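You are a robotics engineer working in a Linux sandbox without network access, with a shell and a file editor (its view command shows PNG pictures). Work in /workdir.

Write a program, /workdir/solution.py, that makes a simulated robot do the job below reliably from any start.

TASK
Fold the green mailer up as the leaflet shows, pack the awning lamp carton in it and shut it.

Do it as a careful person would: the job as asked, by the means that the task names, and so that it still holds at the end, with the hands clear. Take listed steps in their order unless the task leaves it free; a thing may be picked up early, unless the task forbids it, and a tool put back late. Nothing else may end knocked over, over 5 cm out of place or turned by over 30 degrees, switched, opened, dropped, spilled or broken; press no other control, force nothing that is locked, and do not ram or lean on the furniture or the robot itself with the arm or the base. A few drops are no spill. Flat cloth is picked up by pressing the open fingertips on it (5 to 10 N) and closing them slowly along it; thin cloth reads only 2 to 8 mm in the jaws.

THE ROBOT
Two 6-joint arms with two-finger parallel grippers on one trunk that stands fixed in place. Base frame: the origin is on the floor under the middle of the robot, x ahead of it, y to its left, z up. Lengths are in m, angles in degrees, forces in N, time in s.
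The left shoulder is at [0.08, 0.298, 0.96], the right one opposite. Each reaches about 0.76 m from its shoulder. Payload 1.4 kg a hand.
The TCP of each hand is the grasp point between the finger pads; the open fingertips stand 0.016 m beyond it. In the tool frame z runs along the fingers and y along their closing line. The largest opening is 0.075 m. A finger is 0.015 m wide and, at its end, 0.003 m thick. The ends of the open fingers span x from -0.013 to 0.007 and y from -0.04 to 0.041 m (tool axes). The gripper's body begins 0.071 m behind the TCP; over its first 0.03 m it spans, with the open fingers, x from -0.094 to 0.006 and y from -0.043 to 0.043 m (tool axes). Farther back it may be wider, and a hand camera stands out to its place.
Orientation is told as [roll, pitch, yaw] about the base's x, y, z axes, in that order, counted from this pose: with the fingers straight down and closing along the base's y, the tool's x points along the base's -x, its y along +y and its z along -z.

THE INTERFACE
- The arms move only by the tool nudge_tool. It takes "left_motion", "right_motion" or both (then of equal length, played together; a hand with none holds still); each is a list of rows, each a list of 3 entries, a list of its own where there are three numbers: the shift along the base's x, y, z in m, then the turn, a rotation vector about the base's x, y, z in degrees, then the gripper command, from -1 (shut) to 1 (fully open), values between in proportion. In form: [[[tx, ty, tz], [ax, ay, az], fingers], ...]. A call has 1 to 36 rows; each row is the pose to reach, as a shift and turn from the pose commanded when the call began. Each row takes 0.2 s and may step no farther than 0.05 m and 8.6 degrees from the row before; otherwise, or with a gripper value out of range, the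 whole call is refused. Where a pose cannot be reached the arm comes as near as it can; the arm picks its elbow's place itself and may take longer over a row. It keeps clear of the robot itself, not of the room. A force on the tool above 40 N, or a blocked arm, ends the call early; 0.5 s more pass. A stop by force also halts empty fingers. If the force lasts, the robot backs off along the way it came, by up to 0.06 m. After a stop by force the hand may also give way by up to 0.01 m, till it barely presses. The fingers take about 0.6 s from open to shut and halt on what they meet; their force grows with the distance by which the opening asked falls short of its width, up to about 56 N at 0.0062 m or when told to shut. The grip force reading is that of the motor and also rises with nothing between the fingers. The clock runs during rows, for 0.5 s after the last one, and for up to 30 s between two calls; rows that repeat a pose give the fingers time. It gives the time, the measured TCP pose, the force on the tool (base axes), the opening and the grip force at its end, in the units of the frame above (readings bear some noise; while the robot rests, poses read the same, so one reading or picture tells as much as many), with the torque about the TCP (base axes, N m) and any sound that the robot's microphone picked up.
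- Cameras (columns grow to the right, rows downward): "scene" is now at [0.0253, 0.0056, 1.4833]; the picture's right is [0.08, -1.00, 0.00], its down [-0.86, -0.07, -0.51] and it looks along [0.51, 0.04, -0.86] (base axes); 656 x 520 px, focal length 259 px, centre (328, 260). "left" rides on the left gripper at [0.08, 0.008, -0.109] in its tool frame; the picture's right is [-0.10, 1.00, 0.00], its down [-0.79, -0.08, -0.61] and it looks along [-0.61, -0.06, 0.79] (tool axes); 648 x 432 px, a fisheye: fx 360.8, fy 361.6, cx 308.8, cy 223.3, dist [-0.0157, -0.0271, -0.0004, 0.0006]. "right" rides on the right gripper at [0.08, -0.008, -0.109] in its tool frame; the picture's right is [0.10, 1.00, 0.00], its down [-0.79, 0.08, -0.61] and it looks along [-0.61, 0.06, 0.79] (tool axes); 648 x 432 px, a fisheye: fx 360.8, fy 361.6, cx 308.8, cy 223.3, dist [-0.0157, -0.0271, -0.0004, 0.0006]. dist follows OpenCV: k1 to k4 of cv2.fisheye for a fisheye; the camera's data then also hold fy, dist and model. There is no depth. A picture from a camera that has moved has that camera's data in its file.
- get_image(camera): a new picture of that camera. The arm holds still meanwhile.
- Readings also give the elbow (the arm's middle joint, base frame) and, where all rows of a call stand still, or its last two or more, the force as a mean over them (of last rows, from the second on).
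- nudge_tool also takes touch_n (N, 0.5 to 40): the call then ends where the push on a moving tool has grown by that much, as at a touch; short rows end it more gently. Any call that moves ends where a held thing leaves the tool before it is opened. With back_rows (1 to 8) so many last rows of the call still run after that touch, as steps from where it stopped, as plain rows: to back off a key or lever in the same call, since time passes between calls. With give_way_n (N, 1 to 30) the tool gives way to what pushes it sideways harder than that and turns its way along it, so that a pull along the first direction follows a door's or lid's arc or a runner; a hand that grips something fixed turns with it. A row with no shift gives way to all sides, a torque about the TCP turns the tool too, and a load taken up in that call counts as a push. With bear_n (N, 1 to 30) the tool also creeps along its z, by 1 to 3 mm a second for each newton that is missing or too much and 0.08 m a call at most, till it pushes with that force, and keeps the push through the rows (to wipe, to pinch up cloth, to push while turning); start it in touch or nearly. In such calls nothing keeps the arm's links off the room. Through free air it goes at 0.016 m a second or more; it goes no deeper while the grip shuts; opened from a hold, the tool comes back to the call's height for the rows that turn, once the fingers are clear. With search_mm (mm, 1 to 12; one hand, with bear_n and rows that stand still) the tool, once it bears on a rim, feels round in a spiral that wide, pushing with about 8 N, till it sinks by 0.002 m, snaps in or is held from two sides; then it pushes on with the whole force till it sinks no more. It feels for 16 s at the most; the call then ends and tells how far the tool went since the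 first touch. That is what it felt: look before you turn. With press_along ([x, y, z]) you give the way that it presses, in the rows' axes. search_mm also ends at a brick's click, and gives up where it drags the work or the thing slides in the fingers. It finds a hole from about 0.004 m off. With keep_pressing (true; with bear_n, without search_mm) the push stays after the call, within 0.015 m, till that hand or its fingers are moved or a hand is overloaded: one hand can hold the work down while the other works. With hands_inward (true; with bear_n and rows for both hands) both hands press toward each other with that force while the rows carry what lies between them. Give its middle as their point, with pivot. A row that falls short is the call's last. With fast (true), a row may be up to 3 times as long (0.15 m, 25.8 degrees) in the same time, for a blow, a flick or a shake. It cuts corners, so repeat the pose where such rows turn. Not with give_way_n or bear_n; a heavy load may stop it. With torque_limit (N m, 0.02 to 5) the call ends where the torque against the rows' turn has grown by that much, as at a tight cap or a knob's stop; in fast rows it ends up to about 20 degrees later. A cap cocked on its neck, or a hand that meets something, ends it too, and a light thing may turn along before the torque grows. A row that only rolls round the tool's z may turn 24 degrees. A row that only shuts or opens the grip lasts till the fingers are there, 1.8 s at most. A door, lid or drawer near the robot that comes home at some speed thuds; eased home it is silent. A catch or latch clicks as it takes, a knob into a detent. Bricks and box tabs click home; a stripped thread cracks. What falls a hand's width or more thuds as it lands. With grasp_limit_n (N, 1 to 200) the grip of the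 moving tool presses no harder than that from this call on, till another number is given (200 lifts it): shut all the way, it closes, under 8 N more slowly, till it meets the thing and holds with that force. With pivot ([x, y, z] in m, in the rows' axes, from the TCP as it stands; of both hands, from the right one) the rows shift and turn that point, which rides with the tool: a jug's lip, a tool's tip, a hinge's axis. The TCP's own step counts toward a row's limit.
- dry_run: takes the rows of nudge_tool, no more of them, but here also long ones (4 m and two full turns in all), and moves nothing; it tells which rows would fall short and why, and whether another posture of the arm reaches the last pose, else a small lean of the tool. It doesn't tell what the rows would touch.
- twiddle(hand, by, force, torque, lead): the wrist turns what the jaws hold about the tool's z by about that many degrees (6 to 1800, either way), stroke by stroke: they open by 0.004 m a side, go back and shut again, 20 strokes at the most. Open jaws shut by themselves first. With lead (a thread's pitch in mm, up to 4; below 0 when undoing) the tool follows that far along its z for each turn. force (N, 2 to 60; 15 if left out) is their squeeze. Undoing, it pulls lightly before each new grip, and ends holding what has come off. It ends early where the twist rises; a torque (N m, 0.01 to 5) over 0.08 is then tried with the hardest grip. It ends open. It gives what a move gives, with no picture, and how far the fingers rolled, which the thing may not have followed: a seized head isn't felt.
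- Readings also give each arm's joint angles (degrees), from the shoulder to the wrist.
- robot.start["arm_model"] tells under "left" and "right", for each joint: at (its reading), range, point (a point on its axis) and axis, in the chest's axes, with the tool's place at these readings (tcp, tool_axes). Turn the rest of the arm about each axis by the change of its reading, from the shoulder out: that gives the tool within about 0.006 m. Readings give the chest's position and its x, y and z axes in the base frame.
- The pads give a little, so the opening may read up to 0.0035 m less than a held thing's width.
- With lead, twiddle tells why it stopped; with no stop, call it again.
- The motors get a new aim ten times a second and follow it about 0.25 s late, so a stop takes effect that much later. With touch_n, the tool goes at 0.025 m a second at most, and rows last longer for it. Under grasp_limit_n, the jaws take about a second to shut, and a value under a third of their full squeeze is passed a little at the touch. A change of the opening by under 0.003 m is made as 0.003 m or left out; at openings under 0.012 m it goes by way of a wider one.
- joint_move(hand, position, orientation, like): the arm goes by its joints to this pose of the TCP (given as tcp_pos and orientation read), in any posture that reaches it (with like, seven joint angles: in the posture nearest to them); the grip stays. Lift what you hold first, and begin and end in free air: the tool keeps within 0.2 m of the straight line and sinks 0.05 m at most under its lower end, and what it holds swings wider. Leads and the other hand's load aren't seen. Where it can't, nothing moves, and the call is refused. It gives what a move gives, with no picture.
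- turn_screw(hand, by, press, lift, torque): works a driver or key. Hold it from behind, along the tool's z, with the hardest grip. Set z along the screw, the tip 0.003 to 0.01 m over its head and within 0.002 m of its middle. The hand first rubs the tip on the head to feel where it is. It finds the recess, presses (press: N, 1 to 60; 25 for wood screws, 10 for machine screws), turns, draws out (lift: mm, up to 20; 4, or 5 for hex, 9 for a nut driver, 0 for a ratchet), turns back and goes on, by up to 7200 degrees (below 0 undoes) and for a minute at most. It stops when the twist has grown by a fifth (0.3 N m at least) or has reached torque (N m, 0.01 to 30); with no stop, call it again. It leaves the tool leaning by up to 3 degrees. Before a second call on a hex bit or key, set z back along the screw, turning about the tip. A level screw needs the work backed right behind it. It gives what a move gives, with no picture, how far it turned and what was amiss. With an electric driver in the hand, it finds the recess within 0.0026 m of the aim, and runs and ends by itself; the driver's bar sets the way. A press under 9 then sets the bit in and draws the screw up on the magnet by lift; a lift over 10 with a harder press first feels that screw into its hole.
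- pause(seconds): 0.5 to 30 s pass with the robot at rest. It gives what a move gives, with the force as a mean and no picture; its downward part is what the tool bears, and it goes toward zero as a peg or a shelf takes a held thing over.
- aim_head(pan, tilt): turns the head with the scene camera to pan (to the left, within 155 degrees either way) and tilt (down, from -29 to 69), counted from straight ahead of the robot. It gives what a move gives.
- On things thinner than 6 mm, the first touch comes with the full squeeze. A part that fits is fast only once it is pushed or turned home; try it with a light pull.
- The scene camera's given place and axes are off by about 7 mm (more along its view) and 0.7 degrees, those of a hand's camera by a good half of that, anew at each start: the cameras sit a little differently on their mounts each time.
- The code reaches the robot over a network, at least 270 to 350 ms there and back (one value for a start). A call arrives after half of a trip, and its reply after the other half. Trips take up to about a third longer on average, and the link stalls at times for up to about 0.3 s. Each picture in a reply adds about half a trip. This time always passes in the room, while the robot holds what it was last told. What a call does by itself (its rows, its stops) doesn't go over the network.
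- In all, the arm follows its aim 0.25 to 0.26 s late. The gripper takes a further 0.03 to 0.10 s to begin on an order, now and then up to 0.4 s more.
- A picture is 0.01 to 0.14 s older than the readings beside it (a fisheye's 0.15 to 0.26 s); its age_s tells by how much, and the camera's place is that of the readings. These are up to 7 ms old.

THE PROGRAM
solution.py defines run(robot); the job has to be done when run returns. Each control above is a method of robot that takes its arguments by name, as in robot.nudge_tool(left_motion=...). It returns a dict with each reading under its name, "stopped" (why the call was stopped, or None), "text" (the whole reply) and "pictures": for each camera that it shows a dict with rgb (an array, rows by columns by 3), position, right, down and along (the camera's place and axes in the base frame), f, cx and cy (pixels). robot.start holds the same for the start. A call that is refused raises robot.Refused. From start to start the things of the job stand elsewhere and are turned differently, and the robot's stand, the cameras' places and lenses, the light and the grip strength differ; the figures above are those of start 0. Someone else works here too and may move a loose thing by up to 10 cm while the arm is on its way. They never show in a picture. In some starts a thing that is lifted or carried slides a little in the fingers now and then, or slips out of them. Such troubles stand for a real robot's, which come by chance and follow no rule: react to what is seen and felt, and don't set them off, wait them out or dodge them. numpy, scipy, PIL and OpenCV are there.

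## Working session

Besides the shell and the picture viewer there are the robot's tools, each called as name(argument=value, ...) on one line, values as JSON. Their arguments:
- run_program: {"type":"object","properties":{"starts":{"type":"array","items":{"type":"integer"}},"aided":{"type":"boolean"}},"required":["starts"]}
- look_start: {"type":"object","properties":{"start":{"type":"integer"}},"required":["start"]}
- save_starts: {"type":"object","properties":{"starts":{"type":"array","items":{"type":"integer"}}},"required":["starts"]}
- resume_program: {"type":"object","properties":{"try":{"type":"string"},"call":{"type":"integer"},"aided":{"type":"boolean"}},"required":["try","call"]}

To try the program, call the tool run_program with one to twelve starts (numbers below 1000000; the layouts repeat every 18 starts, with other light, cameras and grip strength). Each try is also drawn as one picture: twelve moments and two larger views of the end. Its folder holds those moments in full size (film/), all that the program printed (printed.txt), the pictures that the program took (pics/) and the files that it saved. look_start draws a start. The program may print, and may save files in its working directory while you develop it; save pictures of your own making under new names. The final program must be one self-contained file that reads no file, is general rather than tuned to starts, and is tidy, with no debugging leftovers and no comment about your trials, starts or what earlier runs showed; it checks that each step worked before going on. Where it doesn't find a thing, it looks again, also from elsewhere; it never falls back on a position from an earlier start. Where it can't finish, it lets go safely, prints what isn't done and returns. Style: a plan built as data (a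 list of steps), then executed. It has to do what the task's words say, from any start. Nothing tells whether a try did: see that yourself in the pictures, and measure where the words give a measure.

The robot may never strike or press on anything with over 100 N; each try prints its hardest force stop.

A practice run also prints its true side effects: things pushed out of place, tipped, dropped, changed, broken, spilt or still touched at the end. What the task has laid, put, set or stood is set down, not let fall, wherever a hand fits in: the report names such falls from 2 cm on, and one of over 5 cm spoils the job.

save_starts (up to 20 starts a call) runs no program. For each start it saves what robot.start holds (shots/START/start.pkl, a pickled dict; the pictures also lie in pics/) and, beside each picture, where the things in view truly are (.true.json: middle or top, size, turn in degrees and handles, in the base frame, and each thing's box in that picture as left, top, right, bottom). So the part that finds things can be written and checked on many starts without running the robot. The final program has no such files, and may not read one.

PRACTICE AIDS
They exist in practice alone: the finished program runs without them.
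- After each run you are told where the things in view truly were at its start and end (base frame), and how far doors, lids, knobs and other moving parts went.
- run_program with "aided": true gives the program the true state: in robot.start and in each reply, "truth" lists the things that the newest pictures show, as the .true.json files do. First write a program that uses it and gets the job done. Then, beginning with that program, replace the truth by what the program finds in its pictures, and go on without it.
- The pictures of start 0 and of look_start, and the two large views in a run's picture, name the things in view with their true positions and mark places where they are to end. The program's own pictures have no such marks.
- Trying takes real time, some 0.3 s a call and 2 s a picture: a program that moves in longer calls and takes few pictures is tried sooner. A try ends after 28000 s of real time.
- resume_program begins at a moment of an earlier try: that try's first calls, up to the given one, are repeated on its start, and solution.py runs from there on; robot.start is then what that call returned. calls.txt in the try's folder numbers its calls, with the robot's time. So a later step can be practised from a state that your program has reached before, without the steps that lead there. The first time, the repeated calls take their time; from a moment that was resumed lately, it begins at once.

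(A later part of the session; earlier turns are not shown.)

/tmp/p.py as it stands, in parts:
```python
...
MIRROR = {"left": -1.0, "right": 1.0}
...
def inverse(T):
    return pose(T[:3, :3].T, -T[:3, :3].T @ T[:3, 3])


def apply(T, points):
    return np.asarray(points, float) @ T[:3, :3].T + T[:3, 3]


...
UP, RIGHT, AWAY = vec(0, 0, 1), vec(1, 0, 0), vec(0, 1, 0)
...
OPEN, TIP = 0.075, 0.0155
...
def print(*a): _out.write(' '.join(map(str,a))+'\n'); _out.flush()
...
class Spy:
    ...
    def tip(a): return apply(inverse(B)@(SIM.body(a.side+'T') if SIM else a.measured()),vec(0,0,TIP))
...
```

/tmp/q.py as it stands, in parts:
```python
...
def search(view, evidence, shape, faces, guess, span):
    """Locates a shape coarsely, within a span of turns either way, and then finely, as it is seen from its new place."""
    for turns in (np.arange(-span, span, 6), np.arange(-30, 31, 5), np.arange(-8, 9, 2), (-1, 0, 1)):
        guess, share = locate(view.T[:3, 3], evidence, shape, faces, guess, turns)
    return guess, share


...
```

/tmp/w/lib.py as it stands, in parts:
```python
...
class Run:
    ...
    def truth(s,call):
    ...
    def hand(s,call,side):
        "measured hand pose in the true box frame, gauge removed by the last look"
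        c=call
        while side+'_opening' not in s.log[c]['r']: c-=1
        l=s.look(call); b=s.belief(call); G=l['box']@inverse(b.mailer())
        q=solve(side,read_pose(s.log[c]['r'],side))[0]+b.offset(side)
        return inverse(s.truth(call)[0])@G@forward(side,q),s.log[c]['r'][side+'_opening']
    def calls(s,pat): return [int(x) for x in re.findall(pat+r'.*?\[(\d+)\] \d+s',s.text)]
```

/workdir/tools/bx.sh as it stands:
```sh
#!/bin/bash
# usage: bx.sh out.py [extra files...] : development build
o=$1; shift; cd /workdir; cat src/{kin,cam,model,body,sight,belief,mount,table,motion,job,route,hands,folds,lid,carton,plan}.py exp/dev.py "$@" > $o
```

```bash
cd /workdir; cat src/plan.py src/route.py
```

```text
def survey(job):
    """Finds the things with the head's camera, and learns the cameras' errors from a first look of each hand."""
    for arm in job.arms.values():
        park(job, arm)
    for pan, tilt in ((0, 58), (-25, 54), (25, 54), (0, 42), (0, 68)):
        job.note(job.robot.aim_head(pan=pan, tilt=tilt))
        view = job.view()
        mailer, seen = search(view, table_map(view, view.colours.evidence[MAILER]), MAILER, FLAT, job.box, 180)
        covered = silhouette(view, MAILER, carried(mailer, FLAT))
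        if seen > 0.6 and view.colours.wood.mean() > 0.01:
            evidence = Table(view, covered).evidence(view, CARTON)
            carton, seen = search(view, evidence, CARTON, CARTON_FACES, place_at(0.55, 0, 0) @ CARTON_LYING, 90)
        if seen > 0.6:
            break
    expect(seen > 0.6, "the mailer or the carton is not to be seen")
    covered += silhouette(view, CARTON, carried(carton, CARTON_FACES))
    job.table = Table(view, covered)
    job.put(MAILER_AT, mailer, 0.03)
    job.put(CARTON_AT, carton, 0.03)
    job.belief.absorb(view)
    job.recall()
    for arm in job.arms.values():
        stand_by(job, arm)
        job.look(arm)
    job.belief.set_camera(view)
    job.table = Table(view, covered)


# Where the hands work beside the blank, and where the table must bear it and the fingers.
HAND_SPOTS = np.array([(u, v, 0) for u, v in both_halves([(END_U, 0), (0.17, 0.093)])])
BORNE = np.array([(u, v, 0) for u, v in both_halves([(END_U + 0.012, 0), (0.05, -LID_V - 0.012)])])


def from_work(job, points):
    """How far points lie outside the room that the work needs, from where the blank is to where it is folded up."""
    points, places = points * (1, 1, 0) + TABLE * UP, [job.box, *job.places]
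    passed = [blend(places[0], places[1], 0.5), *places]
    local = np.vstack([apply(inverse(T), points) for T in passed])
    spots = np.vstack([apply(T, HAND_SPOTS) for T in job.places])
    return min(MAILER.clearance(FLAT, local).min() - 0.03, np.linalg.norm(points[:, None] - spots, axis=2).min() - 0.1)


def work_places(job, side):
    """For the arm of one side as the nearer one: how poor the best places for the work are; where the blank can lie flat;
    and where it is folded up once its lid is off the table."""
    table, s = job.table, MIRROR[side]
    raised = np.vstack([apply(M, MAILER.rings[name]) for name, M in fold({"back": 36}).items()])
    blank = np.vstack([MAILER.points[::3], HAND_SPOTS * 1.08])
    options = sorted((((x - 0.41) / 0.03) ** 2 + ((y - 0.17) / 0.04) ** 2 + (turn_by / 12) ** 2, x, -s * y, turn_by - 90)
                     for x in np.arange(0.41, 0.5, 0.01) for y in np.arange(0.09, 0.26, 0.01) for turn_by in range(-25, 26, 5))
    best = np.inf, None, None
    for cost, *where in options:
        if cost > best[0]:
            break
        T = place_at(*where)
        nearer = [T @ pose(p=-d * AWAY) for d in np.arange(0.04 if table.from_edge(apply(T, -0.1 * AWAY[None])) > 0.02 else 0, 0.116, 0.005)]
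        flat = next((F for F in nearer if table.from_leaflet(apply(F, MAILER.rings["flap"])).min() > 0.008), nearer[-1])
        lacking = vec(0.015 - min(table.from_others(apply(P, blank)) for P in (T, flat)), 0.015 - table.from_leaflet(apply(T, raised)).min(),
                      0.012 - table.from_edge(apply(T, BORNE)), 0.012 - table.from_edge(apply(flat, BORNE[[0, 3]])))
        cost += np.sum((np.maximum(lacking, 0) / 0.003) ** 2)
        if cost < best[0]:
            best = cost, flat, T
    return best[0] + ((best[2][1, 3] - job.box[1, 3]) / 0.15) ** 2, *best[1:]


class Step:
    """An action of one arm. A step with a goal is left out while that holds, and is checked by a look afterward."""

    def __init__(self, action, arm, *arguments, goal=None, tries=2):
        self.action, self.arm, self.arguments, self.goal, self.tries = action, arm, arguments, goal, tries


def make_plan(job):
    """The stages of the job, each with its steps. The near arm is the one on whose side the mailer is folded."""
    places = {side: work_places(job, side) for side in SIDES}
    near = job.arms[min(SIDES, key=lambda side: places[side][0])]
    far, s = job.other(near), MIRROR[near.side]
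    job.places = flat, work = places[near.side][1:]
    last = place_at(0.37, -s * 0.14, -90 + s * 18)
    packer = min((near, far), key=lambda arm: np.linalg.norm(arm_base(arm.side) - job.carton[:3, 3]) - 0.15 * (arm is far))
    trace('plan', near.side, packer.side, round(places[near.side][0], 1), [(*T[:2, 3].round(3).tolist(), round(bearing(T))) for T in job.places])

    def bent(name, least):
        return lambda: job.angle[name] > least

    def fixed(name):
        return lambda: name in job.belief.fixed

    def lies_at(T, distance=0.025, degrees=6):
        return lambda: close_to(job.box, T, distance, degrees)

    def moved(arm, T, press):
        return Step(move_box, arm, T, press, goal=lambda: lies_at(T)() and arm.holding)

    def started(side, name):
        return Step(pry, near, f"{side} {name}", goal=bent(f"{side} {name}", 7), tries=4)

    def locked(arm, clicks):
        return Step(lock_wall, arm, clicks, goal=fixed(arm.side + " inner"))

    def back_ear(arm, u):
        return [started(arm.side, "back ear"), Step(stand_by, arm), Step(hold_blank, job.other(arm), u, 0.05),
                Step(fold_back_ear, arm, goal=bent(arm.side + " back ear", 72)), Step(stand_by, job.other(arm))]

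    def front_ear(arm):
        return [front_held(job.other(arm)), Step(fold_front_ear, arm, goal=bent(arm.side + " front ear", 68)),
                Step(fold_outer_wall, arm, goal=bent(arm.side + " outer", 30), tries=3), Step(stand_by, arm)]

    def front_held(arm):
        return Step(hold_front, arm, goal=lambda: arm.holding and gripping(arm))

    cleared = Step(set_aside, packer, goal=lambda: from_work(job, apply(job.carton, CARTON_POINTS)) > 0, tries=4)
    laid_out = [cleared, Step(park, far), started(near.side, "back ear"), Step(drag, near, near.side + " back ear", flat, goal=lies_at(flat))]
    return [
        ("lay the blank out and start its side panels",
         [*laid_out, started(near.side, "inner"), started(far.side, "back ear"), started(far.side, "inner")]),
        ("crease the near back ear", back_ear(near, 0.03)),
        ("crease the far back ear", back_ear(far, 0.02)),
        ("raise the back wall",
         [Step(hold_blank, far, 0.05, -0.03), Step(raise_back, near, 0, goal=bent("back", 15)),
          Step(raise_back, near, 30, goal=bent("back", 31)), Step(let_go, far), Step(park, far)]),
        ("draw the blank to the work place",
         [cleared, started(near.side, "inner"), Step(drag, near, near.side + " inner", work, goal=lies_at(work, 0.02, 5))]),
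        ("raise the front wall", [Step(raise_front, far, goal=bent("front", 68), tries=1), Step(stand_by, far)]),
        ("fold the far front ear in", [*front_ear(far), Step(release_front, near), Step(stand_by, near)]),
        ("fold the near front ear in", front_ear(near)[:-1]),
        ("roll the far side wall in",
         [front_held(far), Step(stand_back, near), Step(set_front, far, tries=1), locked(far, 2),
          Step(unpinch, near)]),
        ("roll the near side wall in",
         [Step(take_wall, far, goal=lambda: gripping(far)), locked(near, 4), Step(unpinch, near), Step(press_top, near), Step(stand_by, near)]),
        ("fold the near wing",
         [moved(far, place_at(0.39, -s * 0.17, -90 - s * 24), 3), Step(unpinch, far), Step(press_top, far), Step(hold_box, far, {"lid": 2, near.side + " wing": 120}),
          Step(fold_wing, near, 0.5, goal=fixed(near.side + " wing"), tries=3), Step(stand_by, far)]),
        ("fold the tuck flap and the far wing",
         [moved(near, last, 11), Step(fold_flap, far, goal=bent("flap", 30)),
          Step(fold_wing, far, 1, 26, goal=fixed(far.side + " wing"), tries=4), Step(stand_by, far), Step(unpinch, near), Step(stand_by, near)]),
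        ("pack the carton",
         [Step(fetch_box, near, last, goal=lies_at(last, 0.04, 14)), Step(pack, packer, goal=lambda: not job.belief.carton_on_table, tries=5)]),
        ("shut the lid", [Step(close_lid, near, goal=bent("lid", 75), tries=1), Step(press_lid, near, goal=lambda: job.lid_home and bent("lid", 75)())]),
    ]


def do_step(job, step):
    for job.attempt in range(step.tries):
        if step.goal and step.goal():
            return
        trace('==', step.action.__name__, step.arm.side[0], *[a for a in step.arguments if isinstance(a, str)])
        try:
            step.action(job, step.arm, *step.arguments)
            if not step.goal:
                return
        except Failed as failure:
            print(f"{step.action.__name__}: {failure}")
            withdraw(job, step.arm)
            job.belief.take_back()
        job.look(step.arm)
    expect(step.goal and step.goal(), f"{step.action.__name__} has not worked")


def recover(job):
    """Frees both hands and looks at the mailer anew."""
    for arm in job.arms.values():
        withdraw(job, arm)
    if "back" not in job.belief.fixed:
        job.bend({"back": min(job.angle["back"], rest_after(85))}, 5, surely=True)
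    job.look()
    for arm in job.arms.values():
        try:
            stand_by(job, arm)
        except Failed:
            withdraw(job, arm)
    job.belief.question(name for name in CREASES if "top" not in name)
    job.look(*job.arms.values())


def do_stage(job, title, stage, rounds=3):
    """Tells whether a stage got done; after a failure it is begun again with free hands."""
    for _ in range(rounds):
        try:
            for step in stage:
                do_step(job, step)
            return True
        except Failed as failure:
            print(f"{title}: {failure}")
            recover(job)
    return False


def run(robot):
    job = Job(robot)
    try:
        survey(job)
        plan = make_plan(job)
        while plan and do_stage(job, *plan[0]):
            plan.pop(0)
        print("Not done: " + "; ".join(title for title, _ in plan) if plan else "The mailer is folded, packed and shut.")
        for arm in job.arms.values():
            park(job, arm)
    except (Failed, robot.Refused) as failure:
        print(f"Given up: {failure}")
        for arm in job.arms.values():
            withdraw(job, arm)


def postures_of(job, arm, w):
    """The joint angles that an arm truly has at a way, and those that it is told."""
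    q = solve(arm.side, job.box @ w.T)[0]
    return q, q - arm.offset + arm.strain(q, w.carried(job.box))


def room(job, arm, w, placed=None, whole=False, partner=None):
    """How much room an arm has at a way: to its joints' limits, the robot's body, the other arm and the things."""
    other, turning = job.other(arm), solve(arm.side, job.box @ w.T)[1]
    q, told = postures_of(job, arm, w)
    centres, as_told = balls(arm.side, q, w.opening), balls(arm.side, told, w.opening)
    theirs = postures_of(job, other, partner) if partner else (other.joints + other.offset, other.aim)
    radius = BALL_RADIUS - (0 if whole else WORKING)
    found = [0.15 * min(turning, (told - JOINT_LOW).min(), (JOINT_HIGH - told).min(), 1.35 - abs(q[4])),
             0.05 * (min(q[2], told[2]) + np.pi / 2 - FOREARM_BEND - 0.25),
             body_clearance(arm.side, as_told), (centres[:, 2] - radius - TABLE).min(),
             *[arm_clearance(a, balls(other.side, b, (partner or other).opening)) for a, b in zip((centres, as_told), theirs)]]
    if job.table:
        found.append((job.table.from_leaflet(centres) - BALL_RADIUS).min())
    if job.belief.carton_on_table:
        found.append((box_clearance(job.carton, CARTON_SIZE, centres) - radius).min() + 0.008)
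    if placed:
        found.append((MAILER.clearance(placed, apply(inverse(job.box), centres)) - radius).min())
    if placed and arm.load is not None:
        found.append(min(MAILER.clearance(placed, apply(w.T, arm.load)).min(), apply(w.T, arm.load)[:, 2].min()))
    return min(found)


def best_of(options, rooms_of, need=0.012):
    """The first option that leaves room enough everywhere, else the one that leaves most."""
    best, most = None, -np.inf
    for option in options:
        least = np.inf
        for free in rooms_of(option):
            least = min(least, free)
            if least <= most:
                break
        if least > most:
            best, most = option, least
        if most >= need:
            break
    if most < 0.003 < need: trace('option', len(options), round(most, 3))
    return best


def first_with_room(job, arm, options, make, need=0.012):
    """`make` gives an option's ways, each with the crease angles that have changed by then."""
    return best_of(options, lambda o: (room(job, arm, w, fold({**job.angle, **angles})) for w, angles in make(o)), need)


def by_joints(job, arm, a, b):
    """Ways from one way to another with the tool's place going straight and the wrist's joints turning evenly."""
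    qa, qb = (solve(arm.side, job.box @ w.T)[0] for w in (a, b))
    count = int(max(gap(a.T, b.T)[0] / 0.045, np.abs(qb - qa).max() / 0.135)) + 1
    return [Way(pose(job.box[:3, :3].T @ forward(arm.side, qa + t * (qb - qa))[:3, :3], a.toward(b, t).T[:3, 3]),
                a.toward(b, t).opening) for t in np.arange(1, count + 1) / count]


def way_round(job, arm, here, goal):
    """The ways of the shortest of some detours that keeps an arm clear of everything, and how much room they have to spare.
    If none does, the best is bent about at random."""
    placed, chance = fold(job.angle), np.random.default_rng(0)
    ends = [(w.T, room(job, arm, w, placed, True)) for w in (here, goal)]
    if ends[1][1] < -0.005: trace('travel spare', 'goal', round(ends[1][1], 3))
    expect(ends[1][1] > -0.025, f"the {arm.side} hand has no room at its goal")

    def lifted(w, height, shift):
        return w.but(shift=UP * max(0, height - w.T[2, 3]) + shift)

    def ways_of(via):
        return [w for a, b in zip([here, *via], [*via, goal]) for w in by_joints(job, arm, a, b)]

    def spares_of(via):
        for w in ways_of(via):
            need = min(np.interp(gap(w.T, T)[0], (0, 0.04, 0.15), (min(free, 0.027) - 0.002, np.clip(free + 0.004, 0.006, 0.025), 0.025))
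                       for T, free in ends)
            yield room(job, arm, w, placed, True) - need

    shifts = [vec(0, 0, 0), -0.05 * AWAY, 0.07 * arm.out - 0.03 * AWAY, 0.04 * AWAY]
    detours = [[lifted(here, h, a), lifted(goal, h, b)] for h in (0.08, 0.12, 0.16, 0.2, 0.25) for a in shifts for b in shifts]
    detours.sort(key=lambda via: sum(gap(a.T, b.T)[0] for a, b in zip([here, *via], [*via, goal])))
    direct, corner = ways_of([]), (goal.T - here.T)[:3, 3] * (0.5, -0.5, 0)
    for shift in (corner, -corner, *sorted(chance.normal(0, 0.09, (100, 3)), key=np.linalg.norm)):
        detours.append([lifted(here, 0.08, 0), lifted(direct[len(direct) // 2], 0.1, vec(*shift[:2], abs(shift[2]))), lifted(goal, 0.08, 0)])
    for spread in np.linspace(0.04, 0.015, 12):
        via = best_of(detours, spares_of, -0.001)
        spare = min(spares_of(via))
        if spare > -0.003:
            break
        detours = [via, *[[w.but(shift=chance.normal(0, spread, 3) * chance.integers(2)) for w in via] for _ in range(25)]]
    if spare < -0.003: trace('travel spare', round(spare, 3), [round(float(f), 3) for _, f in ends])
    return ways_of(via), spare


def travel(job, arm, goal):
    """Takes the hand through free air; slowly where it is tight, or with a load."""
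    if arm.holding:
        let_go(job, arm)
    if goal.opening < arm.opening - 0.01 and arm.load is None:
        job.go(arm, slack(job.now(arm)).but(opening=goal.opening), grip=200)
    ways, spare = way_round(job, arm, slack(job.now(arm)), goal)
    expect(spare > (-0.028 if arm.load is None else -0.012), f"the {arm.side} hand has no way there")
    job.go(arm, *ways, step=FAST if spare > -0.003 and arm.load is None else 0.025)
    if np.abs(arm.joints - arm.want).max() > np.radians(7):
        trace('astray')
        arm.catch_up(arm.lead * JOINT_FRICTION)
        job.go(arm, *by_joints(job, arm, job.now(arm), goal))
    if arm.adrift:
        job.renew_command(arm)
        trace('renewed', not arm.adrift)


def arrive(job, arm, goal, *creases):
    """Travels to where a piece of work begins, and looks at it from there, above all at some creases."""
    travel(job, arm, goal)
    job.belief.question(creases)
    expect(job.look(arm), "something has been moved")


def park(job, arm):
    R = leaning(vec(-1, 0, 0), 0, vec(-1, 0, 0))
    travel(job, arm, way(vec(0.23, -0.52 * MIRROR[arm.side], 0.94), R, OPEN).carried(inverse(job.box)))


def let_go(job, arm):
    """Lifts a hand that has pressed the mailer down."""
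    arm.holding, here = None, job.now(arm)
    free = slack(here)
    tops = [free.but(shift=h * UP + d * (arm.out - AWAY)) for h in (0.12, 0.09, 0.06) for d in (0, 0.02)]
    job.go(arm, here.but(push=0.5 * here.push), free, free.but(shift=0.03 * UP), first_with_room(job, arm, tops, lambda w: [(w, {})]))


def unpinch(job, arm):
    arm.holding, held = None, job.now(arm)
    here = slack(held).but(T=job.measured(arm))
    loose = here.but(opening=0.03)
    job.go(arm, held.toward(here, 0.5), here.but(push=-UP), loose, loose, along(loose, -0.06).but(shift=0.02 * UP), grip=200)
    trace('let go')


def stand_by(job, arm):
    """Takes a hand aside, out of the other's way."""
    places = [way(u * arm.out + v * AWAY + 0.15 * UP, leaning(arm.out - AWAY, lean, k * arm.out - AWAY), OPEN)
              for u in (0.24, 0.32) for lean, k in ((25, 0.3), (10, 0.3), (25, 1.5)) for v in (-0.04, 0, 0.04, 0.08, 0.14, -0.1)]
    travel(job, arm, first_with_room(job, arm, places, lambda w: [(w, {})], 0.025))


def withdraw(job, arm):
    """Lets go of whatever a hand may have, and draws it back along its fingers."""
    arm.holding = None
    here = slack(job.now(arm)).but(T=job.measured(arm))
    loose = here.but(opening=min(OPEN, arm.opening + 0.016))
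    backs = [along(loose, -d).but(shift=h * UP) for d, h in ((0.05, 0.02), (0.03, 0.04), (0.01, 0.05), (0, 0))]
    job.tries(arm, here, loose, loose, first_with_room(job, arm, backs, lambda w: [(w, {})], 0.004), step=0.015, grip=200)


def give(job, arm, w, direction):
    """How far the soft joints let the tool yield for each newton from a direction."""
    J = jacobian(arm.side, solve(arm.side, job.box @ w.T)[0])[:3]
    return np.linalg.norm((J / JOINT_STIFFNESS) @ J.T @ job.box[:3, :3] @ direction)
```

```bash
cd /workdir; cat /tmp/w/rolls.py; cat /tmp/w/roll2.py; cat /tmp/w/lib.py; cat /tmp/w/ts.py
```

```text
import pickle,re,sys
for s in (0,1,2,3,4,5,6,7,10,13,15):
    run=f'042_start{s}'; L=pickle.load(open(f'/workdir/runs/{run}/log.pkl','rb')); by={e['call']:e for e in L['log']}
    lines=open(f'/workdir/runs/{run}/log.txt').read().split('\n'); side=None; n=0
    for l in lines:
        m=re.match(r'== lock_wall (\w)',l)
        if m: side={'l':'left','r':'right'}[m[1]]; n+=1
        elif l.startswith('=='): side=None
        m=re.match(r'  (over|squeezed|hard|seat \d) \[(\d+)\]',l)
        if side and m and n<=2 and m[1] not in('seat 2','seat 3','seat 4'):
            r=by[int(m[2])]['r']; T={t['name'][13:]:t.get('now') for t in r.get('truth') or []}
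            g=lambda k:f"{T[k]:.0f}" if T.get(k) is not None else '-'
            print(s,side[0],m[1],'F',g('front wall'),'B',g('back wall'),'FE',g(side+' front ear'),'BE',g(side+' back ear'),'O',g(side+' outer wall'),'T',g(side+' wall top'),'I',g(side+' inner wall'),re.search(side[0]+r'\[\S+',l)[0],r.get('heard') or '')
exec(open('/tmp/w/lib.py').read())
import glob
for d in sorted(glob.glob('/workdir/runs/04[34]_start*')):
    n=os.path.basename(d); R=Run(n)
    for m in list(re.finditer(r'== lock_wall (\w) \[(\d+)\]',R.text))[:2]:
        side={'l':'left','r':'right'}[m[1]]; c0=int(m[2])
        cs=[[c for c in R.calls(p) if c>c0][:1] for p in ('  over','  half','  squeezed')]
        if not all(cs): continue
        row=[]
        a0=R.truth(c0)[1]
        row.append('0: '+' '.join(f"{a0[side+' '+k]:.0f}" for k in('outer','top','inner','front ear','back ear')))
        for (c,) in cs[:2]:
            a=R.truth(c+1)[1] if 0 else R.truth(c)[1]; T,o=R.hand(c,side); out=MIRROR[side]*RIGHT
            ac=T[:3,1]*np.sign(T[:3,1]@out); tip=apply(T,TIP*UP)-ac*o/2
            row.append(' '.join(f"{a[side+' '+k]:3.0f}" for k in('outer','top','inner','front ear','back ear'))+f" f{a['front']:.0f} b{a['back']:.0f} tip {tip@out*1e3:.0f},{tip[2]*1e3:.0f} w{o*1e3:.0f}")
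        a=R.truth(cs[2][0])[1]; row.append(f"{a[side+' top']:.0f} {a[side+' inner']:.0f}")
        print(n[-3:],m[1],' | '.join(row))
import sys,os,pickle,numpy as np
os.chdir('/tmp/w')
src=open('/tmp/p.py').read().split('# ---- development wrapper')[0]; exec(src); trace=lambda *a:None
np.set_printoptions(precision=1,suppress=True,linewidth=170)
NAMES={'front wall':'front','back wall':'back','lid':'lid','tuck flap':'flap'}
for _s in SIDES: NAMES.update({_s+' front ear':_s+' front ear',_s+' back ear':_s+' back ear',_s+' outer wall':_s+' outer',_s+' wall top':_s+' top',_s+' inner wall':_s+' inner',_s+' lid wing':_s+' wing'})
class Run:
    def __init__(s,name):
        s.P=pickle.load(open(f'/workdir/runs/{name}/log.pkl','rb')); s.log={e['call']:e for e in s.P['log']}; s.text=open(f'/workdir/runs/{name}/log.txt').read()
    def truth(s,call):
        ang={};box=carton=None
        for c in range(1,call+1):
            for t in s.log[c]['r'].get('truth') or []:
                n=t['name'][13:]
                if t['name']=='green mailer': box=pose(rz(np.radians(t['yaw'])),[*t['centre'][:2],0.74])
                elif n in NAMES: ang[NAMES[n]]=t['now']
                elif 'carton' in t['name']: carton=pose(rz(np.radians(t['yaw'])),t['centre'])
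        return box,ang,carton
    def look(s,call): return [l for l in s.P['looks'] if l['call']<=call][-1]
    def belief(s,call):
        b=Belief(); vars(b).update(pickle.loads(s.look(call)['after'])['belief']); return b
    def hand(s,call,side):
        "measured hand pose in the true box frame, gauge removed by the last look"
        c=call
        while side+'_opening' not in s.log[c]['r']: c-=1
        l=s.look(call); b=s.belief(call); G=l['box']@inverse(b.mailer())
        q=solve(side,read_pose(s.log[c]['r'],side))[0]+b.offset(side)
        return inverse(s.truth(call)[0])@G@forward(side,q),s.log[c]['r'][side+'_opening']
    def calls(s,pat): return [int(x) for x in re.findall(pat+r'.*?\[(\d+)\] \d+s',s.text)]
import sys,pickle,numpy as np
# usage: ts.py RUN a b names... : truth angles per call
L=pickle.load(open(f'/workdir/runs/{sys.argv[1]}/log.pkl','rb'))['log']; a,b=map(int,sys.argv[2:4])
N={'front':'front wall','back':'back wall','lid':'lid','flap':'tuck flap'}
for s in('left','right'): N.update({s[0].upper()+k:s+' '+v for k,v in dict(FE='front ear',BE='back ear',O='outer wall',T='wall top',I='inner wall',W='lid wing').items()})
for e in L:
    if a<=e['call']<=b:
        t={x['name'][13:]:x for x in e['r'].get('truth') or []}
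        if e['name']=='get_image' and e['kw']['camera']!='scene': continue
        print(e['call'],e['name'][:5],''.join(k[0] for k in e['kw'] if 'motion' in k),' '.join(f"{n}={t[N[n]]['now']:.1f}" for n in sys.argv[4:] if N[n] in t), (lambda m: f"tilt {m['tilt']} z{m['centre'][2]*1e3-741:.0f}" if m else '')(t.get('')), *[f"{s[0]}F{np.round(e['r'][s+'_wrist_force']).astype(int).tolist()}" for s in('left','right') if s+'_wrist_force' in e['r']])
```

```bash
cd /workdir; cat src/motion.py
```

```text
OPEN, TIP = 0.075, 0.0155
FAST, STEADY, GENTLE = 0.047, 0.015, 0.004
JOINT_FRICTION = np.radians([0.4, 0.88, 0.95, 1.05, 0.95, 1.0])
JOINT_STIFFNESS = vec(75, 75, 75, 13, 13, 10)


class Way:
    """A point on a hand's way: the tool's pose, the opening, the force and moment with which the fingertips push,
    and the longest row by which it is approached."""

    def __init__(self, T, opening, push=(0, 0, 0), twist=(0, 0, 0), pace=FAST):
        self.T, self.opening, self.push, self.twist, self.pace = T, opening, vec(*push), vec(*twist), pace

    def carried(self, M):
        return self.but(T=M @ self.T, push=M[:3, :3] @ self.push, twist=M[:3, :3] @ self.twist)

    def but(self, shift=(0, 0, 0), **changes):
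        return Way(**{**vars(self), "T": pose(p=shift) @ self.T, **changes})

    def toward(self, other, t):
        opening = other.opening and (1 - t) * self.opening + t * other.opening
        return Way(blend(self.T, other.T, t), opening, (1 - t) * self.push + t * other.push, (1 - t) * self.twist + t * other.twist)


def way(tip, R, opening, finger=None, **more):
    """The fingertips' middle at `tip`, or the inner edge of the end of the finger that lies toward `finger`."""
    across = 0 if finger is None else np.sign(R[:, 1] @ finger) * opening / 2
    return Way(pose(R, tip - R @ vec(0, across, TIP)), opening, **more)


def leaning(toward, degrees, camera):
    """Tool axes with the wrist leaning from the vertical toward a level direction."""
    a = np.radians(degrees)
    return aim(-np.sin(a) * unit(toward) - np.cos(a) * UP, camera)


def about(point, axis, degrees):
    R = turn(unit(axis) * np.radians(degrees))
    return pose(R, point - R @ point)


def steps(a, b, size):
    return np.linspace(a, b, int(np.ceil(abs(b - a) / size)) + 1)[1:]


def along(w, distance):
    return w.but(shift=distance * w.T[:3, 2])


def slack(w):
    return w.but(push=(0, 0, 0), twist=(0, 0, 0))


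def parts(pairs, length, degrees):
    """Into how many parts the moves between pairs of poses must be cut to be that short."""
    return max(int(max(d / length, np.degrees(a) / degrees)) + 1 for d, a in (gap(A, B) for A, B in pairs))


# A commanded pose and opening, and by how much the joints are commanded beyond where they are wanted.
Row = namedtuple("Row", "T opening bias")


class Arm:
    """One arm: what it was told, what it reads, and how its true joint angles differ from those."""

    def __init__(self, side, reply):
        self.side, self.out = side, MIRROR[side] * RIGHT
        self.offset, self.holding, self.load = np.zeros(6), None, None
        self.note(reply)
        self.asked = self.opening
        self.restart()
        self.adrift = False

    def note(self, reply):
        self.reading, self.opening = read_pose(reply, self.side), reply[self.side + "_opening"]
        self.joints = solve(self.side, self.reading)[0]

    def restart(self):
        """After a stop the commanded pose is the measured one; as that is only roughly known, the arm is adrift."""
        self.command, self.want, self.aim, self.adrift = self.reading, self.joints, self.joints, True
        self.lead, self.push, self.twist = np.zeros(6), np.zeros(3), np.zeros(3)

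    def catch_up(self, bias):
        """Infers from the readings what the arm is commanded to."""
        self.want, self.push, self.twist, self.aim = self.joints, np.zeros(3), np.zeros(3), self.joints + bias
        self.command, self.adrift = forward(self.side, self.aim), True

    def measured(self):
        return forward(self.side, self.joints + self.offset)

    def wanted(self):
        return Way(forward(self.side, self.want + self.offset), self.asked, self.push, self.twist)

    def keep_holding(self):
        self.holding = self.want, self.push, self.twist

    def meets_body(self, goal):
        here, there = (body_clearance(self.side, balls(self.side, q, goal.opening)) for q in (self.joints, solve(self.side, goal.T)[0] - self.offset))
        return there < min(-0.01, here - 0.004)

    def row_for(self, goal):
        """What to command so that the soft joints, against their friction, bring the tool to the goal."""
        q = np.clip(solve(self.side, goal.T)[0] - self.offset, JOINT_LOW, JOINT_HIGH)
        self.lead = np.clip(self.lead + (q - self.want) / np.radians(0.25), -1, 1)
        self.want, self.asked, self.push, self.twist = q, goal.opening, goal.push, goal.twist
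        self.aim = np.clip(q + JOINT_FRICTION * self.lead + self.strain(q, goal), JOINT_LOW, JOINT_HIGH)
        return Row(forward(self.side, self.aim), goal.opening, self.aim - q)

    def strain(self, q, goal):
        """How far the joints yield under the push of a way."""
        wrench = np.r_[goal.push, goal.twist + np.cross(TIP * goal.T[:3, 2], goal.push)]
        return jacobian(self.side, q).T @ wrench / JOINT_STIFFNESS if wrench.any() else 0.0


class Rig:
    """The robot's two arms, and the clicks that it has heard."""

    def __init__(self, robot):
        self.robot, self.reply, self.clicks = robot, robot.start, 0
        self.arms = {side: Arm(side, robot.start) for side in SIDES}

    def note(self, reply):
        self.clicks += str(reply.get("heard")).count("click")
        if "left_opening" in reply:
            self.reply = reply
            for arm in self.arms.values():
                arm.note(reply)
        return reply

    def other(self, arm):
        return self.arms["left" if arm.side == "right" else "right"]

    def pause(self, seconds):
        self.note(self.robot.pause(seconds=seconds))

    def renew_command(self, arm):
        """Rows only tell changes. This tells an arm in full the pose that it is taken to be commanded to."""
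        orientation = Rotation.from_matrix(arm.command[:3, :3] @ DOWN).as_euler("xyz", degrees=True)
        try:
            self.note(self.robot.joint_move(hand=arm.side, position=arm.command[:3, 3].tolist(), orientation=orientation.tolist(),
                                            like=self.reply[arm.side + "_joint angles"]))
        except self.robot.Refused:
            return
        arm.adrift = False
        if self.reply["stopped"]:
            for each in self.arms.values():
                each.restart()

    def renew_holds(self, busy):
        """A hand that holds the work down loses its push when either arm is stopped."""
        for arm in self.arms.values():
            if arm not in busy and arm.holding and not arm.push.any():
                want, push, twist = arm.holding
                T = forward(arm.side, want + arm.offset)
                self.send(self.in_reach([{arm: arm.row_for(Way(T, arm.asked, t * push, t * twist))} for t in (0.3, 0.6, 0.85, 1)]))

    def move(self, ways, grip=None):
        """Takes each arm through its list of ways, given in the base frame; tells whether it got through."""
        self.renew_holds(ways)
        paths, goals = [[arm.wanted(), *path] for arm, path in ways.items()], []
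        for k in range(len(paths[0]) - 1):
            n = parts([(path[k].T, path[k + 1].T) for path in paths], min(path[k + 1].pace for path in paths), 8)
            goals += [{arm: path[k].toward(path[k + 1], (i + 1) / n) for arm, path in zip(ways, paths)} for i in range(n)]
        if any(arm.meets_body(w) for goal in goals for arm, w in goal.items()):
            trace('BODY')
            return False
        rows = [{arm: arm.row_for(w) for arm, w in goal.items()} for goal in goals]
        for _ in range(len(rows) // 30 + 5):
            rows = self.in_reach(rows)
            self.send(rows[:36], grip)
            rows = self.still_to_do(rows)
            if not rows:
                return rows is not None
        for arm in ways:
            arm.catch_up(arm.lead * JOINT_FRICTION)
        return False

    @staticmethod
    def in_reach(rows):
        """The rows with others put between them where they lie too far apart."""
        fine, last = [], {arm: arm.command for arm in rows[0]}
        for row in rows:
            n = parts([(last[arm], r.T) for arm, r in row.items()], 0.049, 8.4)
            fine += [{arm: r._replace(T=blend(last[arm], r.T, (i + 1) / n)) for arm, r in row.items()} for i in range(n)]
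            last = {arm: r.T for arm, r in row.items()}
        return fine

    def send(self, rows, grip=None):
        motions = {"grasp_limit_n": grip} if grip else {}
        for arm in rows[0]:
            C, arm.command = arm.command, rows[-1][arm].T
            motions[arm.side + "_motion"] = [
                [(T[:3, 3] - C[:3, 3]).tolist(), np.degrees(rotvec(T[:3, :3] @ C[:3, :3].T)).tolist(),
                 float(np.clip(2 * opening / OPEN - 1, -1, 1))] for T, opening, _ in (row[arm] for row in rows)]
        if self.note(self.robot.nudge_tool(**motions))["stopped"]:
            for arm in self.arms.values():
                arm.command, arm.adrift = arm.reading, True
                if arm not in rows[0]:
                    arm.restart()

    def still_to_do(self, rows):
        """The rows that are left after a call, or None where it has ended too badly to go on.
        It is harmless if card slips from jaws that are not meant to grip it, or if a row falls a little short."""
        stopped, text = self.reply["stopped"], self.reply["text"]
        slipped = re.search(r"row (\d+) \((\w+) hand\): the held thing left", stopped or "")
        short = re.search(r"(\w+) hand out of reach.*?row (\d+).*short by ([\d.]+) m and ([\d.]+) deg", text)
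        if slipped and self.arms[slipped[2]] in rows[0] and rows[int(slipped[1]) - 1][self.arms[slipped[2]]].opening > 0.004:
            self.renew_holds(rows[0])
            return rows[int(slipped[1]) - 1:]
        if stopped:
            for arm in rows[0]:
                arm.restart()
            return None
        if not short:
            return rows[36:]
        row = rows[int(short[2]) - 1]
        for arm, r in row.items():
            arm.adrift |= arm.side == short[1]
            arm.command = forward(arm.side, arm.joints + r.bias) if arm.side == short[1] else r.T
        if float(short[3]) < 0.012 and float(short[4]) < 7:
            return rows[int(short[2]):]
        for arm, r in row.items():
            arm.catch_up(r.bias)
        return None
```

```bash
cd /workdir; tools/bx.sh /tmp/p.py; cat > /tmp/w/roll3.py <<'E'
exec(open('/tmp/w/lib.py').read())
import glob
for d in sorted(glob.glob('/workdir/runs/04[568]_start*')):
    n=os.path.basename(d)
    try: R=Run(n)
    except Exception as e: continue
    for k,m in enumerate(list(re.finditer(r'== lock_wall (\w) \[(\d+)\]',R.text))[:2]):
        side={'l':'left','r':'right'}[m[1]]; c0=int(m[2])
        cs=[[c for c in R.calls(p) if c>c0][:1] for p in ('  over','  half','  squeezed')]
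        if not all(cs): continue
        row=[]
        b0,a0,_=R.truth(cs[0][0]-1)
        row.append(' '.join(f"{a0[side+' '+k]:2.0f}" for k in('outer','top','inner','front ear','back ear')))
        for (c,) in cs[:2]:
            b,a,_=R.truth(c); T,o=R.hand(c,side); out=MIRROR[side]*RIGHT
            ac=T[:3,1]*np.sign(T[:3,1]@out); tip=apply(T,TIP*UP)-ac*o/2
            dd=inverse(b0)@b
            row.append(' '.join(f"{a[side+' '+k]:3.0f}" for k in('outer','top','inner'))+f" t{tip@out*1e3:3.0f},{tip[2]*1e3:2.0f} w{o*1e3:2.0f} d{dd[:3,3]@out*1e3:2.0f},{dd[1,3]*1e3:2.0f}")
        a=R.truth(cs[2][0])[1]; row.append(f"{a[side+' top']:.0f} {a[side+' inner']:.0f}")
        print(n[-3:],f'L{int(n[-3:])%18:<2}','FN'[k],'|'.join(row))
E
python3 /tmp/w/roll3.py | sort -k3,3 -k2,2
```

```text
180 L0  F 45  1 15 91 91| 90  45  36 t 63,80 w50 d-3,-1| 90  99  35 t 72,42 w36 d-4,-1|98 62
181 L1  F 45  1 15 90 90| 90  45  37 t 66,80 w51 d-6,-1| 90  99  35 t 72,44 w36 d-6,-1|98 62
199 L1  F 45  1 14 91 91| 90  47  35 t 64,80 w52 d-4,-1| 90  99  34 t 70,43 w36 d-4,-1|98 62
164 L2  F 45  1 15 88 90| 90  52  36 t 63,76 w52 d-2,-1| 90  99  40 t 72,39 w36 d-3,-1|96 65
200 L2  F 45  1 15 89 90| 90  47  36 t 63,79 w52 d-6,-0| 90  99  37 t 71,41 w37 d-6,-0|98 62
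183 L3  F 45  1 14 90 91| 90  47  34 t 64,81 w51 d-5,-1| 90  99  38 t 71,40 w37 d-5,-1|98 62
166 L4  F 45  1 16 91 90| 90  42  39 t 64,81 w52 d-6,-1| 90  99  40 t 73,40 w35 d-6,-1|98 62
202 L4  F 45  1 14 90 90| 90  51  35 t 65,77 w51 d-5, 0| 90  99  38 t 73,42 w36 d-5, 0|98 61
185 L5  F 45  1 14 91 89| 90  47  32 t 63,81 w52 d-5,-1| 90  99  33 t 71,42 w36 d-6,-1|98 62
203 L5  F 45  1 15 90 90| 90  40  38 t 62,82 w52 d-3,-1| 90  99  37 t 71,40 w35 d-4,-1|98 62
186 L6  F 44  1 14 90 90| 90  47  35 t 65,81 w52 d-5,-0| 90  99  35 t 71,43 w37 d-5,-1|98 62
204 L6  F 45  1 13 87 90| 90  56  31 t 62,79 w52 d-3,-1| 90 100  38 t 71,42 w36 d-3,-1|97 62
187 L7  F 44  1 14 90 91| 90  47  34 t 62,80 w50 d-4, 0| 90  99  36 t 68,41 w36 d-4, 0|97 63
170 L8  F 43  1 14 89 90| 90  49  32 t 61,81 w50 d-2,-1| 90  99  54 t 61,51 w35 d-2,-1|81 85
188 L8  F 41  1 14 87 88| 90  45  28 t 74,86 w50 d-12, 0| 88  98  33 t 68,48 w39 d-12, 0|94 68
206 L8  F 44  1 14 90 90| 90  46  30 t 69,82 w51 d-11,-1| 90  99  39 t 69,41 w37 d-11,-1|95 67
171 L9  F 45  1 13 91 90| 90  47  32 t 64,81 w52 d-5,-1| 90  99  34 t 73,42 w36 d-5,-1|98 62
189 L9  F 44  1 14 91 89| 90  45  35 t 63,80 w52 d-4,-1| 90  99  37 t 72,41 w35 d-4,-1|94 69
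207 L9  F 44  1 13 90 90| 90  48  33 t 62,79 w52 d-3,-2| 90  99  36 t 72,40 w35 d-3,-2|98 62
180 L0  N 37  1 14 92 90| 89  58  31 t 66,74 w51 d-8, 4| 90  98  46 t 74,33 w36 d-8, 4|95 66
181 L1  N 45  1 13 91 90| 90  68  30 t 63,69 w52 d-8, 1| 90  99  47 t 71,30 w36 d-8, 1|98 62
199 L1  N 38  1 21 91 88| 90  50  52 t 65,69 w52 d-6, 1| 89  96  53 t 73,30 w35 d-5, 1|92 71
164 L2  N 45  1 19 90 89| 90  47  46 t 63,73 w54 d-5, 1| 89  97  47 t 71,33 w37 d-5, 1|94 68
200 L2  N 26  1 13 91 83| 88  61  30 t 65,74 w54 d-9, 3| 90  99  46 t 72,32 w35 d-8, 3|98 63
183 L3  N 45  1 17 90 90| 90  54  35 t 68,74 w51 d-10, 5| 89  98  44 t 72,32 w37 d-9, 5|93 69
166 L4  N 40  1 15 90 89| 90  59  34 t 65,72 w51 d-7, 1| 90  99  45 t 71,33 w36 d-6, 1|94 68
202 L4  N 22  1 13 90 81| 90  62  31 t 65,72 w52 d-7, 3| 90  99  49 t 74,32 w37 d-7, 3|96 65
185 L5  N 45  1 16 91 90| 89  54  33 t 66,73 w52 d-10, 4| 90  99  41 t 73,33 w38 d-9, 4|98 63
203 L5  N 46  1 15 91 90| 90  57  34 t 65,71 w51 d-9, 3| 89  98  45 t 73,31 w37 d-8, 3|95 67
186 L6  N 23  1 14 91 82| 90  62  32 t 68,70 w51 d-9, 3| 90  99  44 t 74,31 w36 d-8, 3|96 65
204 L6  N 43  1 15 91 88| 88  55  34 t 64,77 w54 d-6, 5| 89  99  45 t 72,34 w37 d-6, 5|95 67
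187 L7  N 45  1 14 91 89| 90  56  34 t 63,73 w54 d-5, 1| 90  99  41 t 70,33 w37 d-5, 1|98 62
170 L8  N 46  1 14 92 88| 90  60  28 t 81,70 w50 d-16, 9| 90  99  49 t 75,25 w36 d-7, 7|98 63
188 L8  N 43  1 18 91 89| 90  53  29 t 92,72 w50 d-17,14| 90  99  49 t 78,29 w39 d-15,13|98 64
206 L8  N 46  1 26 90 89| 90  23  73 t 64,69 w50 d-6, 1| 88  20 125 t 74,30 w35 d-6, 1|32 132
171 L9  N 31  1 14 90 83| 90  57  30 t 68,74 w54 d-7, 2| 90  99  45 t 74,31 w36 d-5, 2|95 66
189 L9  N 45  1 15 91 90| 89  60  32 t 67,72 w50 d-10, 4| 90  98  44 t 73,34 w36 d-9, 4|93 70
207 L9  N 43  1 17 90 88| 90  50  41 t 64,72 w52 d-5, 2| 90  99  43 t 70,32 w37 d-5, 2|98 63
172 L10 F 44  1 14 90 90| 90  47  35 t 64,81 w52 d-4,-2| 90  99  35 t 71,43 w37 d-4,-2|98 62
190 L10 F 44  1 14 90 90| 90  44  35 t 64,82 w52 d-5,-2| 90  99  34 t 70,42 w37 d-5,-2|95 66
208 L10 F 45  1 13 89 90| 90  50  34 t 64,79 w50 d-2,-1| 90  99  36 t 72,43 w36 d-3,-1|97 63
173 L11 F 45  1 14 90 90| 90  49  33 t 62,84 w52 d-5,-1| 90  99  40 t 71,43 w35 d-5,-1|98 61
209 L11 F 44  1 14 89 90| 90  47  34 t 63,81 w52 d-5,-1| 90  99  35 t 71,42 w37 d-6,-1|98 62
192 L12 F 45  1 14 90 90| 90  44  36 t 65,80 w50 d-5,-1| 90  99  36 t 72,42 w36 d-5,-1|98 62
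175 L13 F 44  1 14 91 90| 90  46  35 t 62,80 w52 d-3,-2| 90  99  34 t 70,41 w37 d-4,-2|98 62
211 L13 F 44  1 15 91 89| 90  44  36 t 60,80 w52 d-2,-1| 90  99  34 t 68,40 w37 d-2,-1|98 63
176 L14 F 44  1 16 90 90| 90  42  38 t 60,82 w53 d-3, 0| 90  99  37 t 68,41 w36 d-3, 0|98 63
212 L14 F 43  1 13 90 90| 90  48  33 t 61,81 w50 d-2, 0| 90  99  36 t 67,42 w36 d-2, 0|98 63
177 L15 F 44  1 14 89 90| 90  49  35 t 61,80 w52 d-2,-1| 90 100  39 t 71,41 w34 d-2,-1|97 63
195 L15 F 44  1 15 90 90| 90  43  38 t 62,81 w52 d-2,-1| 90  99  37 t 72,41 w35 d-2,-1|97 62
178 L16 F 45  1 14 90 90| 90  48  34 t 65,80 w51 d-4,-1| 90  99  35 t 73,42 w36 d-4,-1|97 64
214 L16 F 45  1 15 89 91| 90  42  35 t 64,83 w52 d-5, 0| 90  99  37 t 72,42 w36 d-5,-1|97 63
179 L17 F 45  1 14 91 91| 90  50  30 t 75,84 w50 d-18,-2| 89  98  42 t 72,44 w39 d-18,-2|96 66
197 L17 F 45  1 14 91 91| 90  46  35 t 64,82 w52 d-6,-1| 90  99  38 t 73,43 w35 d-7,-1|98 61
172 L10 N 44  1 14 90 90| 90  47  35 t 64,81 w52 d-4,-2| 90  99  35 t 71,43 w37 d-4,-2|98 62
190 L10 N 45  1 13 90 89| 90  61  29 t 70,72 w50 d-11, 6| 90  98  45 t 73,31 w36 d-9, 6|96 65
208 L10 N 45  1 16 91 88| 90  56  38 t 63,71 w53 d-5, 1| 90  99  45 t 72,32 w36 d-5, 1|94 68
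173 L11 N 46  1 18 91 89| 90  48  44 t 64,71 w54 d-5, 3| 90  98  45 t 72,32 w36 d-5, 3|95 67
209 L11 N 45  1 17 90 90| 90  50  40 t 65,71 w50 d-8, 3| 89  98  45 t 73,32 w36 d-8, 3|95 67
192 L12 N 46  1 17 90 89| 90  53  38 t 63,70 w53 d-6, 1| 90  99  42 t 73,31 w36 d-6, 1|98 62
175 L13 N 45  1 14 90 85| 89  57  32 t 65,74 w54 d-8, 4| 90  99  44 t 73,34 w36 d-8, 4|97 65
211 L13 N 40  1 14 91 86| 90  57  33 t 62,73 w54 d-5, 2| 90  99  42 t 70,34 w37 d-5, 2|98 63
176 L14 N 43  1 20 92 88| 90  48  48 t 65,69 w52 d-6, 3| 89  98  48 t 74,29 w36 d-6, 3|94 69
212 L14 N 45  1 19 91 89| 90  45  48 t 58,72 w58 d-4, 2| 88  92  53 t 72,31 w36 d-5, 2|93 69
177 L15 N 38  1 13 90 87| 88  64  31 t 67,75 w51 d-10, 6| 90  99  48 t 73,34 w36 d-10, 6|93 70
195 L15 N 45  1 15 91 88| 90  60  36 t 64,72 w53 d-6, 4| 90  99  45 t 71,33 w37 d-6, 4|97 64
178 L16 N 46  1 17 90 90| 90  52  38 t 64,73 w51 d-5, 2| 90  99  44 t 71,33 w36 d-5, 2|98 63
214 L16 N 45  1 15 90 90| 90  53  34 t 65,74 w52 d-7, 2| 90  99  42 t 72,34 w36 d-7, 2|98 64
179 L17 N 45  1 13 91 89| 88  62  30 t 67,73 w50 d-10, 2| 89  98  45 t 72,32 w37 d-10, 2|95 67
197 L17 N 45  1 13 91 90| 89  63  30 t 65,72 w50 d-8, 2| 90  99  43 t 70,32 w39 d-8, 2|97 65
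```

```bash
cd /workdir; grep -n "drag" -A6 runs/048_start206/log.txt | cut -c1-220 | head -60; grep -n "plan" runs/048_start206/log.txt; grep -n "rest\|yield\|plast" sim/*.py | head -20
```

```text
13:== drag l left back ear [24] 47s @274,272,-112  LBE=16
14-    look 26 l [423,281] box[-1,16]-2 carton[-2,-2]-0  
15-  pinched [30] 58s @266,245,-111 l[-132,112,43]w2 LBE=55
16-    look 31 l [434,264,434,263] box[5,11]-2 carton[-1,-2]-0  
17:  dragged [33] 60s @285,187,-87 l[-128,108,42]w2 
18-    look 34 l [431,260] box[5,11]-2 carton[-4,-2]-0  
19:  dragged [36] 63s @286,204,-88 l[-128,107,42]w2 LBE=52
20-    look 37 l [431,274,431,274] box[5,12]-1 carton[-5,-1]-1  
21:  dragged [39] 65s @285,213,-88 l[-129,107,42]w2 
22-    look 40 l [432,317] box[5,12]-2 carton[3,-2]+0  
23-== pry l left inner [42] 68s @285,212,-87  LBE=27
24-    look 43 l [422,243] box[5,11]-2 carton[3,-2]+0  
25-    look 46 l [422,205] box[4,11]-2 carton[3,-2]+0  
26-  landed [49] 79s @285,212,-87 l[-205,18,3]w74 
27-  caught 11 38 0 [51] 82s @285,212,-88 l[-206,16,7]w52 LI=8
--
90:== drag l left inner [153] 310s @283,213,-86  
91-    look 154 l [429,177] box[8,11]-3 carton[-2,-2]-0  
92-  pinched [158] 318s @292,177,-83 l[-202,22,41]w2 LT=4 LI=48
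93-    look 159 l [510,179,509,177] box[14,10]-3 carton[-4,-1]-0 LT:-0/5 MOVED
94:  dragged [161] 320s @391,192,-87 tilt(1, 2) l[-195,21,44]w2 
95-    look 162 l [513,207] box[15,11]-3 carton[0,-2]-0 LT:-0/5 
96:  dragged [164] 323s @408,219,-86 l[-199,21,42]w2 
97-    look 165 l [516,211] box[15,10]-3 carton[1,-2]+0 LT:-0/5 
98:  dragged [167] 326s @407,221,-86 l[-199,22,43]w2 
99-    look 168 l [522,240] box[15,10]-3 carton[0,-2]-0  
100-STAGE 5 raise the front wall
101-== raise_front r [170] 329s @407,220,-86  LT=1 LI=25
102-    look 172 r [430,149] box[16,10]-3 carton[0,-1]-0  
103-    look 177 l [426,193] box[15,10]-3 carton[0,-2]+0  
104-  rocked 11 [181] 354s @407,222,-87 tilt(13, 18) l[-26,169,51]w0 r[43,-137,48]w0 lid=10 flap=7
3:      plan left right 1.2 [(0.295, 0.21, -90), (0.41, 0.21, -90)]
sim/run.py:9:        import zlib,base64; S=pickle.load(open(f"/tmp/snap/{start}_{par['frm']}.pkl",'rb')); W.restore(S['world']); extra={'STATE':base64.b85encode(zlib.compress(pickle.dumps(S),1))}
sim/world.py:113:    def restore(self,S):
```

```bash
cd /workdir; cat > /tmp/w/drags.py <<'E'
exec(open('/tmp/w/lib.py').read())
import glob
for d in sorted(glob.glob('/workdir/runs/04[568]_start*')):
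    n=os.path.basename(d)
    try: R=Run(n)
    except Exception as e: continue
    m=re.search(r'== drag (\w) (\w+) inner \[(\d+)\]',R.text)
    if not m: print(n,'no drag'); continue
    side=m[2]; c0=int(m[3]); c1=int(re.search(r'== raise_front \w \[(\d+)\]',R.text)[1])
    cp=[c for c in R.calls('  pinched') if c>c0][0]
    b0=R.truth(c0)[0]; b1=R.truth(cp)[0]; dd=inverse(b0)@b1; out=MIRROR[side]*RIGHT
    T,o=R.hand(cp,side)
    seq=[];
    for c in range(c0,c1+1):
        v=round(R.truth(c)[1].get(side+' inner',0))
        if not seq or seq[-1]!=v: seq.append(v)
    print(n[-3:],f'L{int(n[-3:])%18:<2}',f"moved {dd[:3,3]@out*1e3:3.0f},{dd[1,3]*1e3:3.0f} hand {np.degrees(np.arctan2(-T[2,2],-T[:3,2]@out)):.0f} slant {np.degrees(np.arcsin(T[1,2])):.0f}",seq)
E
python3 /tmp/w/drags.py | sort -k2,2; grep -n "crease\|rest" sim/world.py | head
```

```text
180 L0  moved -36, -1 hand 51 slant -1 [11, 22, 25, 26, 14]
181 L1  moved -38,  1 hand 58 slant -0 [11, 22, 27, 28, 13]
199 L1  moved -54,  4 hand 59 slant -1 [11, 12, 36, 40, 41, 42, 21]
172 L10 moved -36,  8 hand 47 slant -3 [10, 34, 35, 36, 37, 19]
190 L10 moved -37,  5 hand 50 slant -1 [10, 24, 28, 29, 13]
208 L10 moved -39,  4 hand 48 slant -1 [11, 27, 32, 33, 16]
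173 L11 moved -37,  6 hand 48 slant -3 [12, 33, 35, 36, 18]
209 L11 moved -40,  2 hand 48 slant -1 [12, 30, 34, 35, 17]
192 L12 moved -40,  4 hand 57 slant -0 [11, 30, 32, 33, 34, 16]
175 L13 moved -37,  2 hand 50 slant -1 [11, 24, 29, 30, 14]
211 L13 moved -31,  5 hand 42 slant -1 [11, 29, 30, 31, 14]
176 L14 moved -29,  5 hand 48 slant -3 [14, 38, 39, 40, 39, 20]
212 L14 moved -34,  6 hand 48 slant -2 [12, 35, 36, 37, 19]
177 L15 moved -33,  3 hand 49 slant -0 [10, 25, 30, 13]
195 L15 moved -37,  2 hand 51 slant -1 [10, 19, 22, 23, 14]
178 L16 moved -34,  4 hand 49 slant -0 [13, 29, 34, 35, 36, 17]
214 L16 moved -36,  2 hand 50 slant -1 [11, 26, 31, 32, 15]
179 L17 moved -39,  0 hand 59 slant 0 [11, 18, 22, 12]
197 L17 moved -41, -0 hand 58 slant 0 [11, 21, 25, 12]
164 L2  moved -33,  2 hand 48 slant -1 [12, 35, 36, 37, 19]
200 L2  moved -29,  2 hand 44 slant -0 [10, 24, 27, 28, 29, 13]
183 L3  moved -38,  4 hand 48 slant -1 [10, 29, 33, 34, 17]
166 L4  moved -29,  9 hand 42 slant -3 [11, 30, 32, 15]
202 L4  moved -31,  1 hand 43 slant -1 [11, 24, 28, 29, 13]
185 L5  moved -38,  6 hand 49 slant -1 [11, 28, 30, 31, 32, 33, 16]
203 L5  moved -36,  3 hand 49 slant -1 [11, 28, 31, 32, 15]
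186 L6  moved -31,  8 hand 42 slant -2 [11, 28, 30, 14]
204 L6  moved -29,  6 hand 42 slant -2 [10, 30, 32, 15]
187 L7  moved -30,  6 hand 42 slant -1 [11, 30, 31, 14]
170 L8  moved -36,  5 hand 50 slant -1 [11, 10, 24, 27, 28, 14]
188 L8  moved -35,  4 hand 49 slant -1 [11, 28, 32, 33, 35, 17]
206 L8  moved -37,  6 hand 54 slant -1 [15, 48, 25]
171 L9  moved -36,  3 hand 51 slant -0 [11, 21, 23, 24, 25, 13]
189 L9  moved -30,  5 hand 42 slant -1 [11, 30, 32, 15]
207 L9  moved -37,  4 hand 48 slant -1 [10, 30, 34, 35, 17]
045_start165 no drag
113:    def restore(self,S):
```

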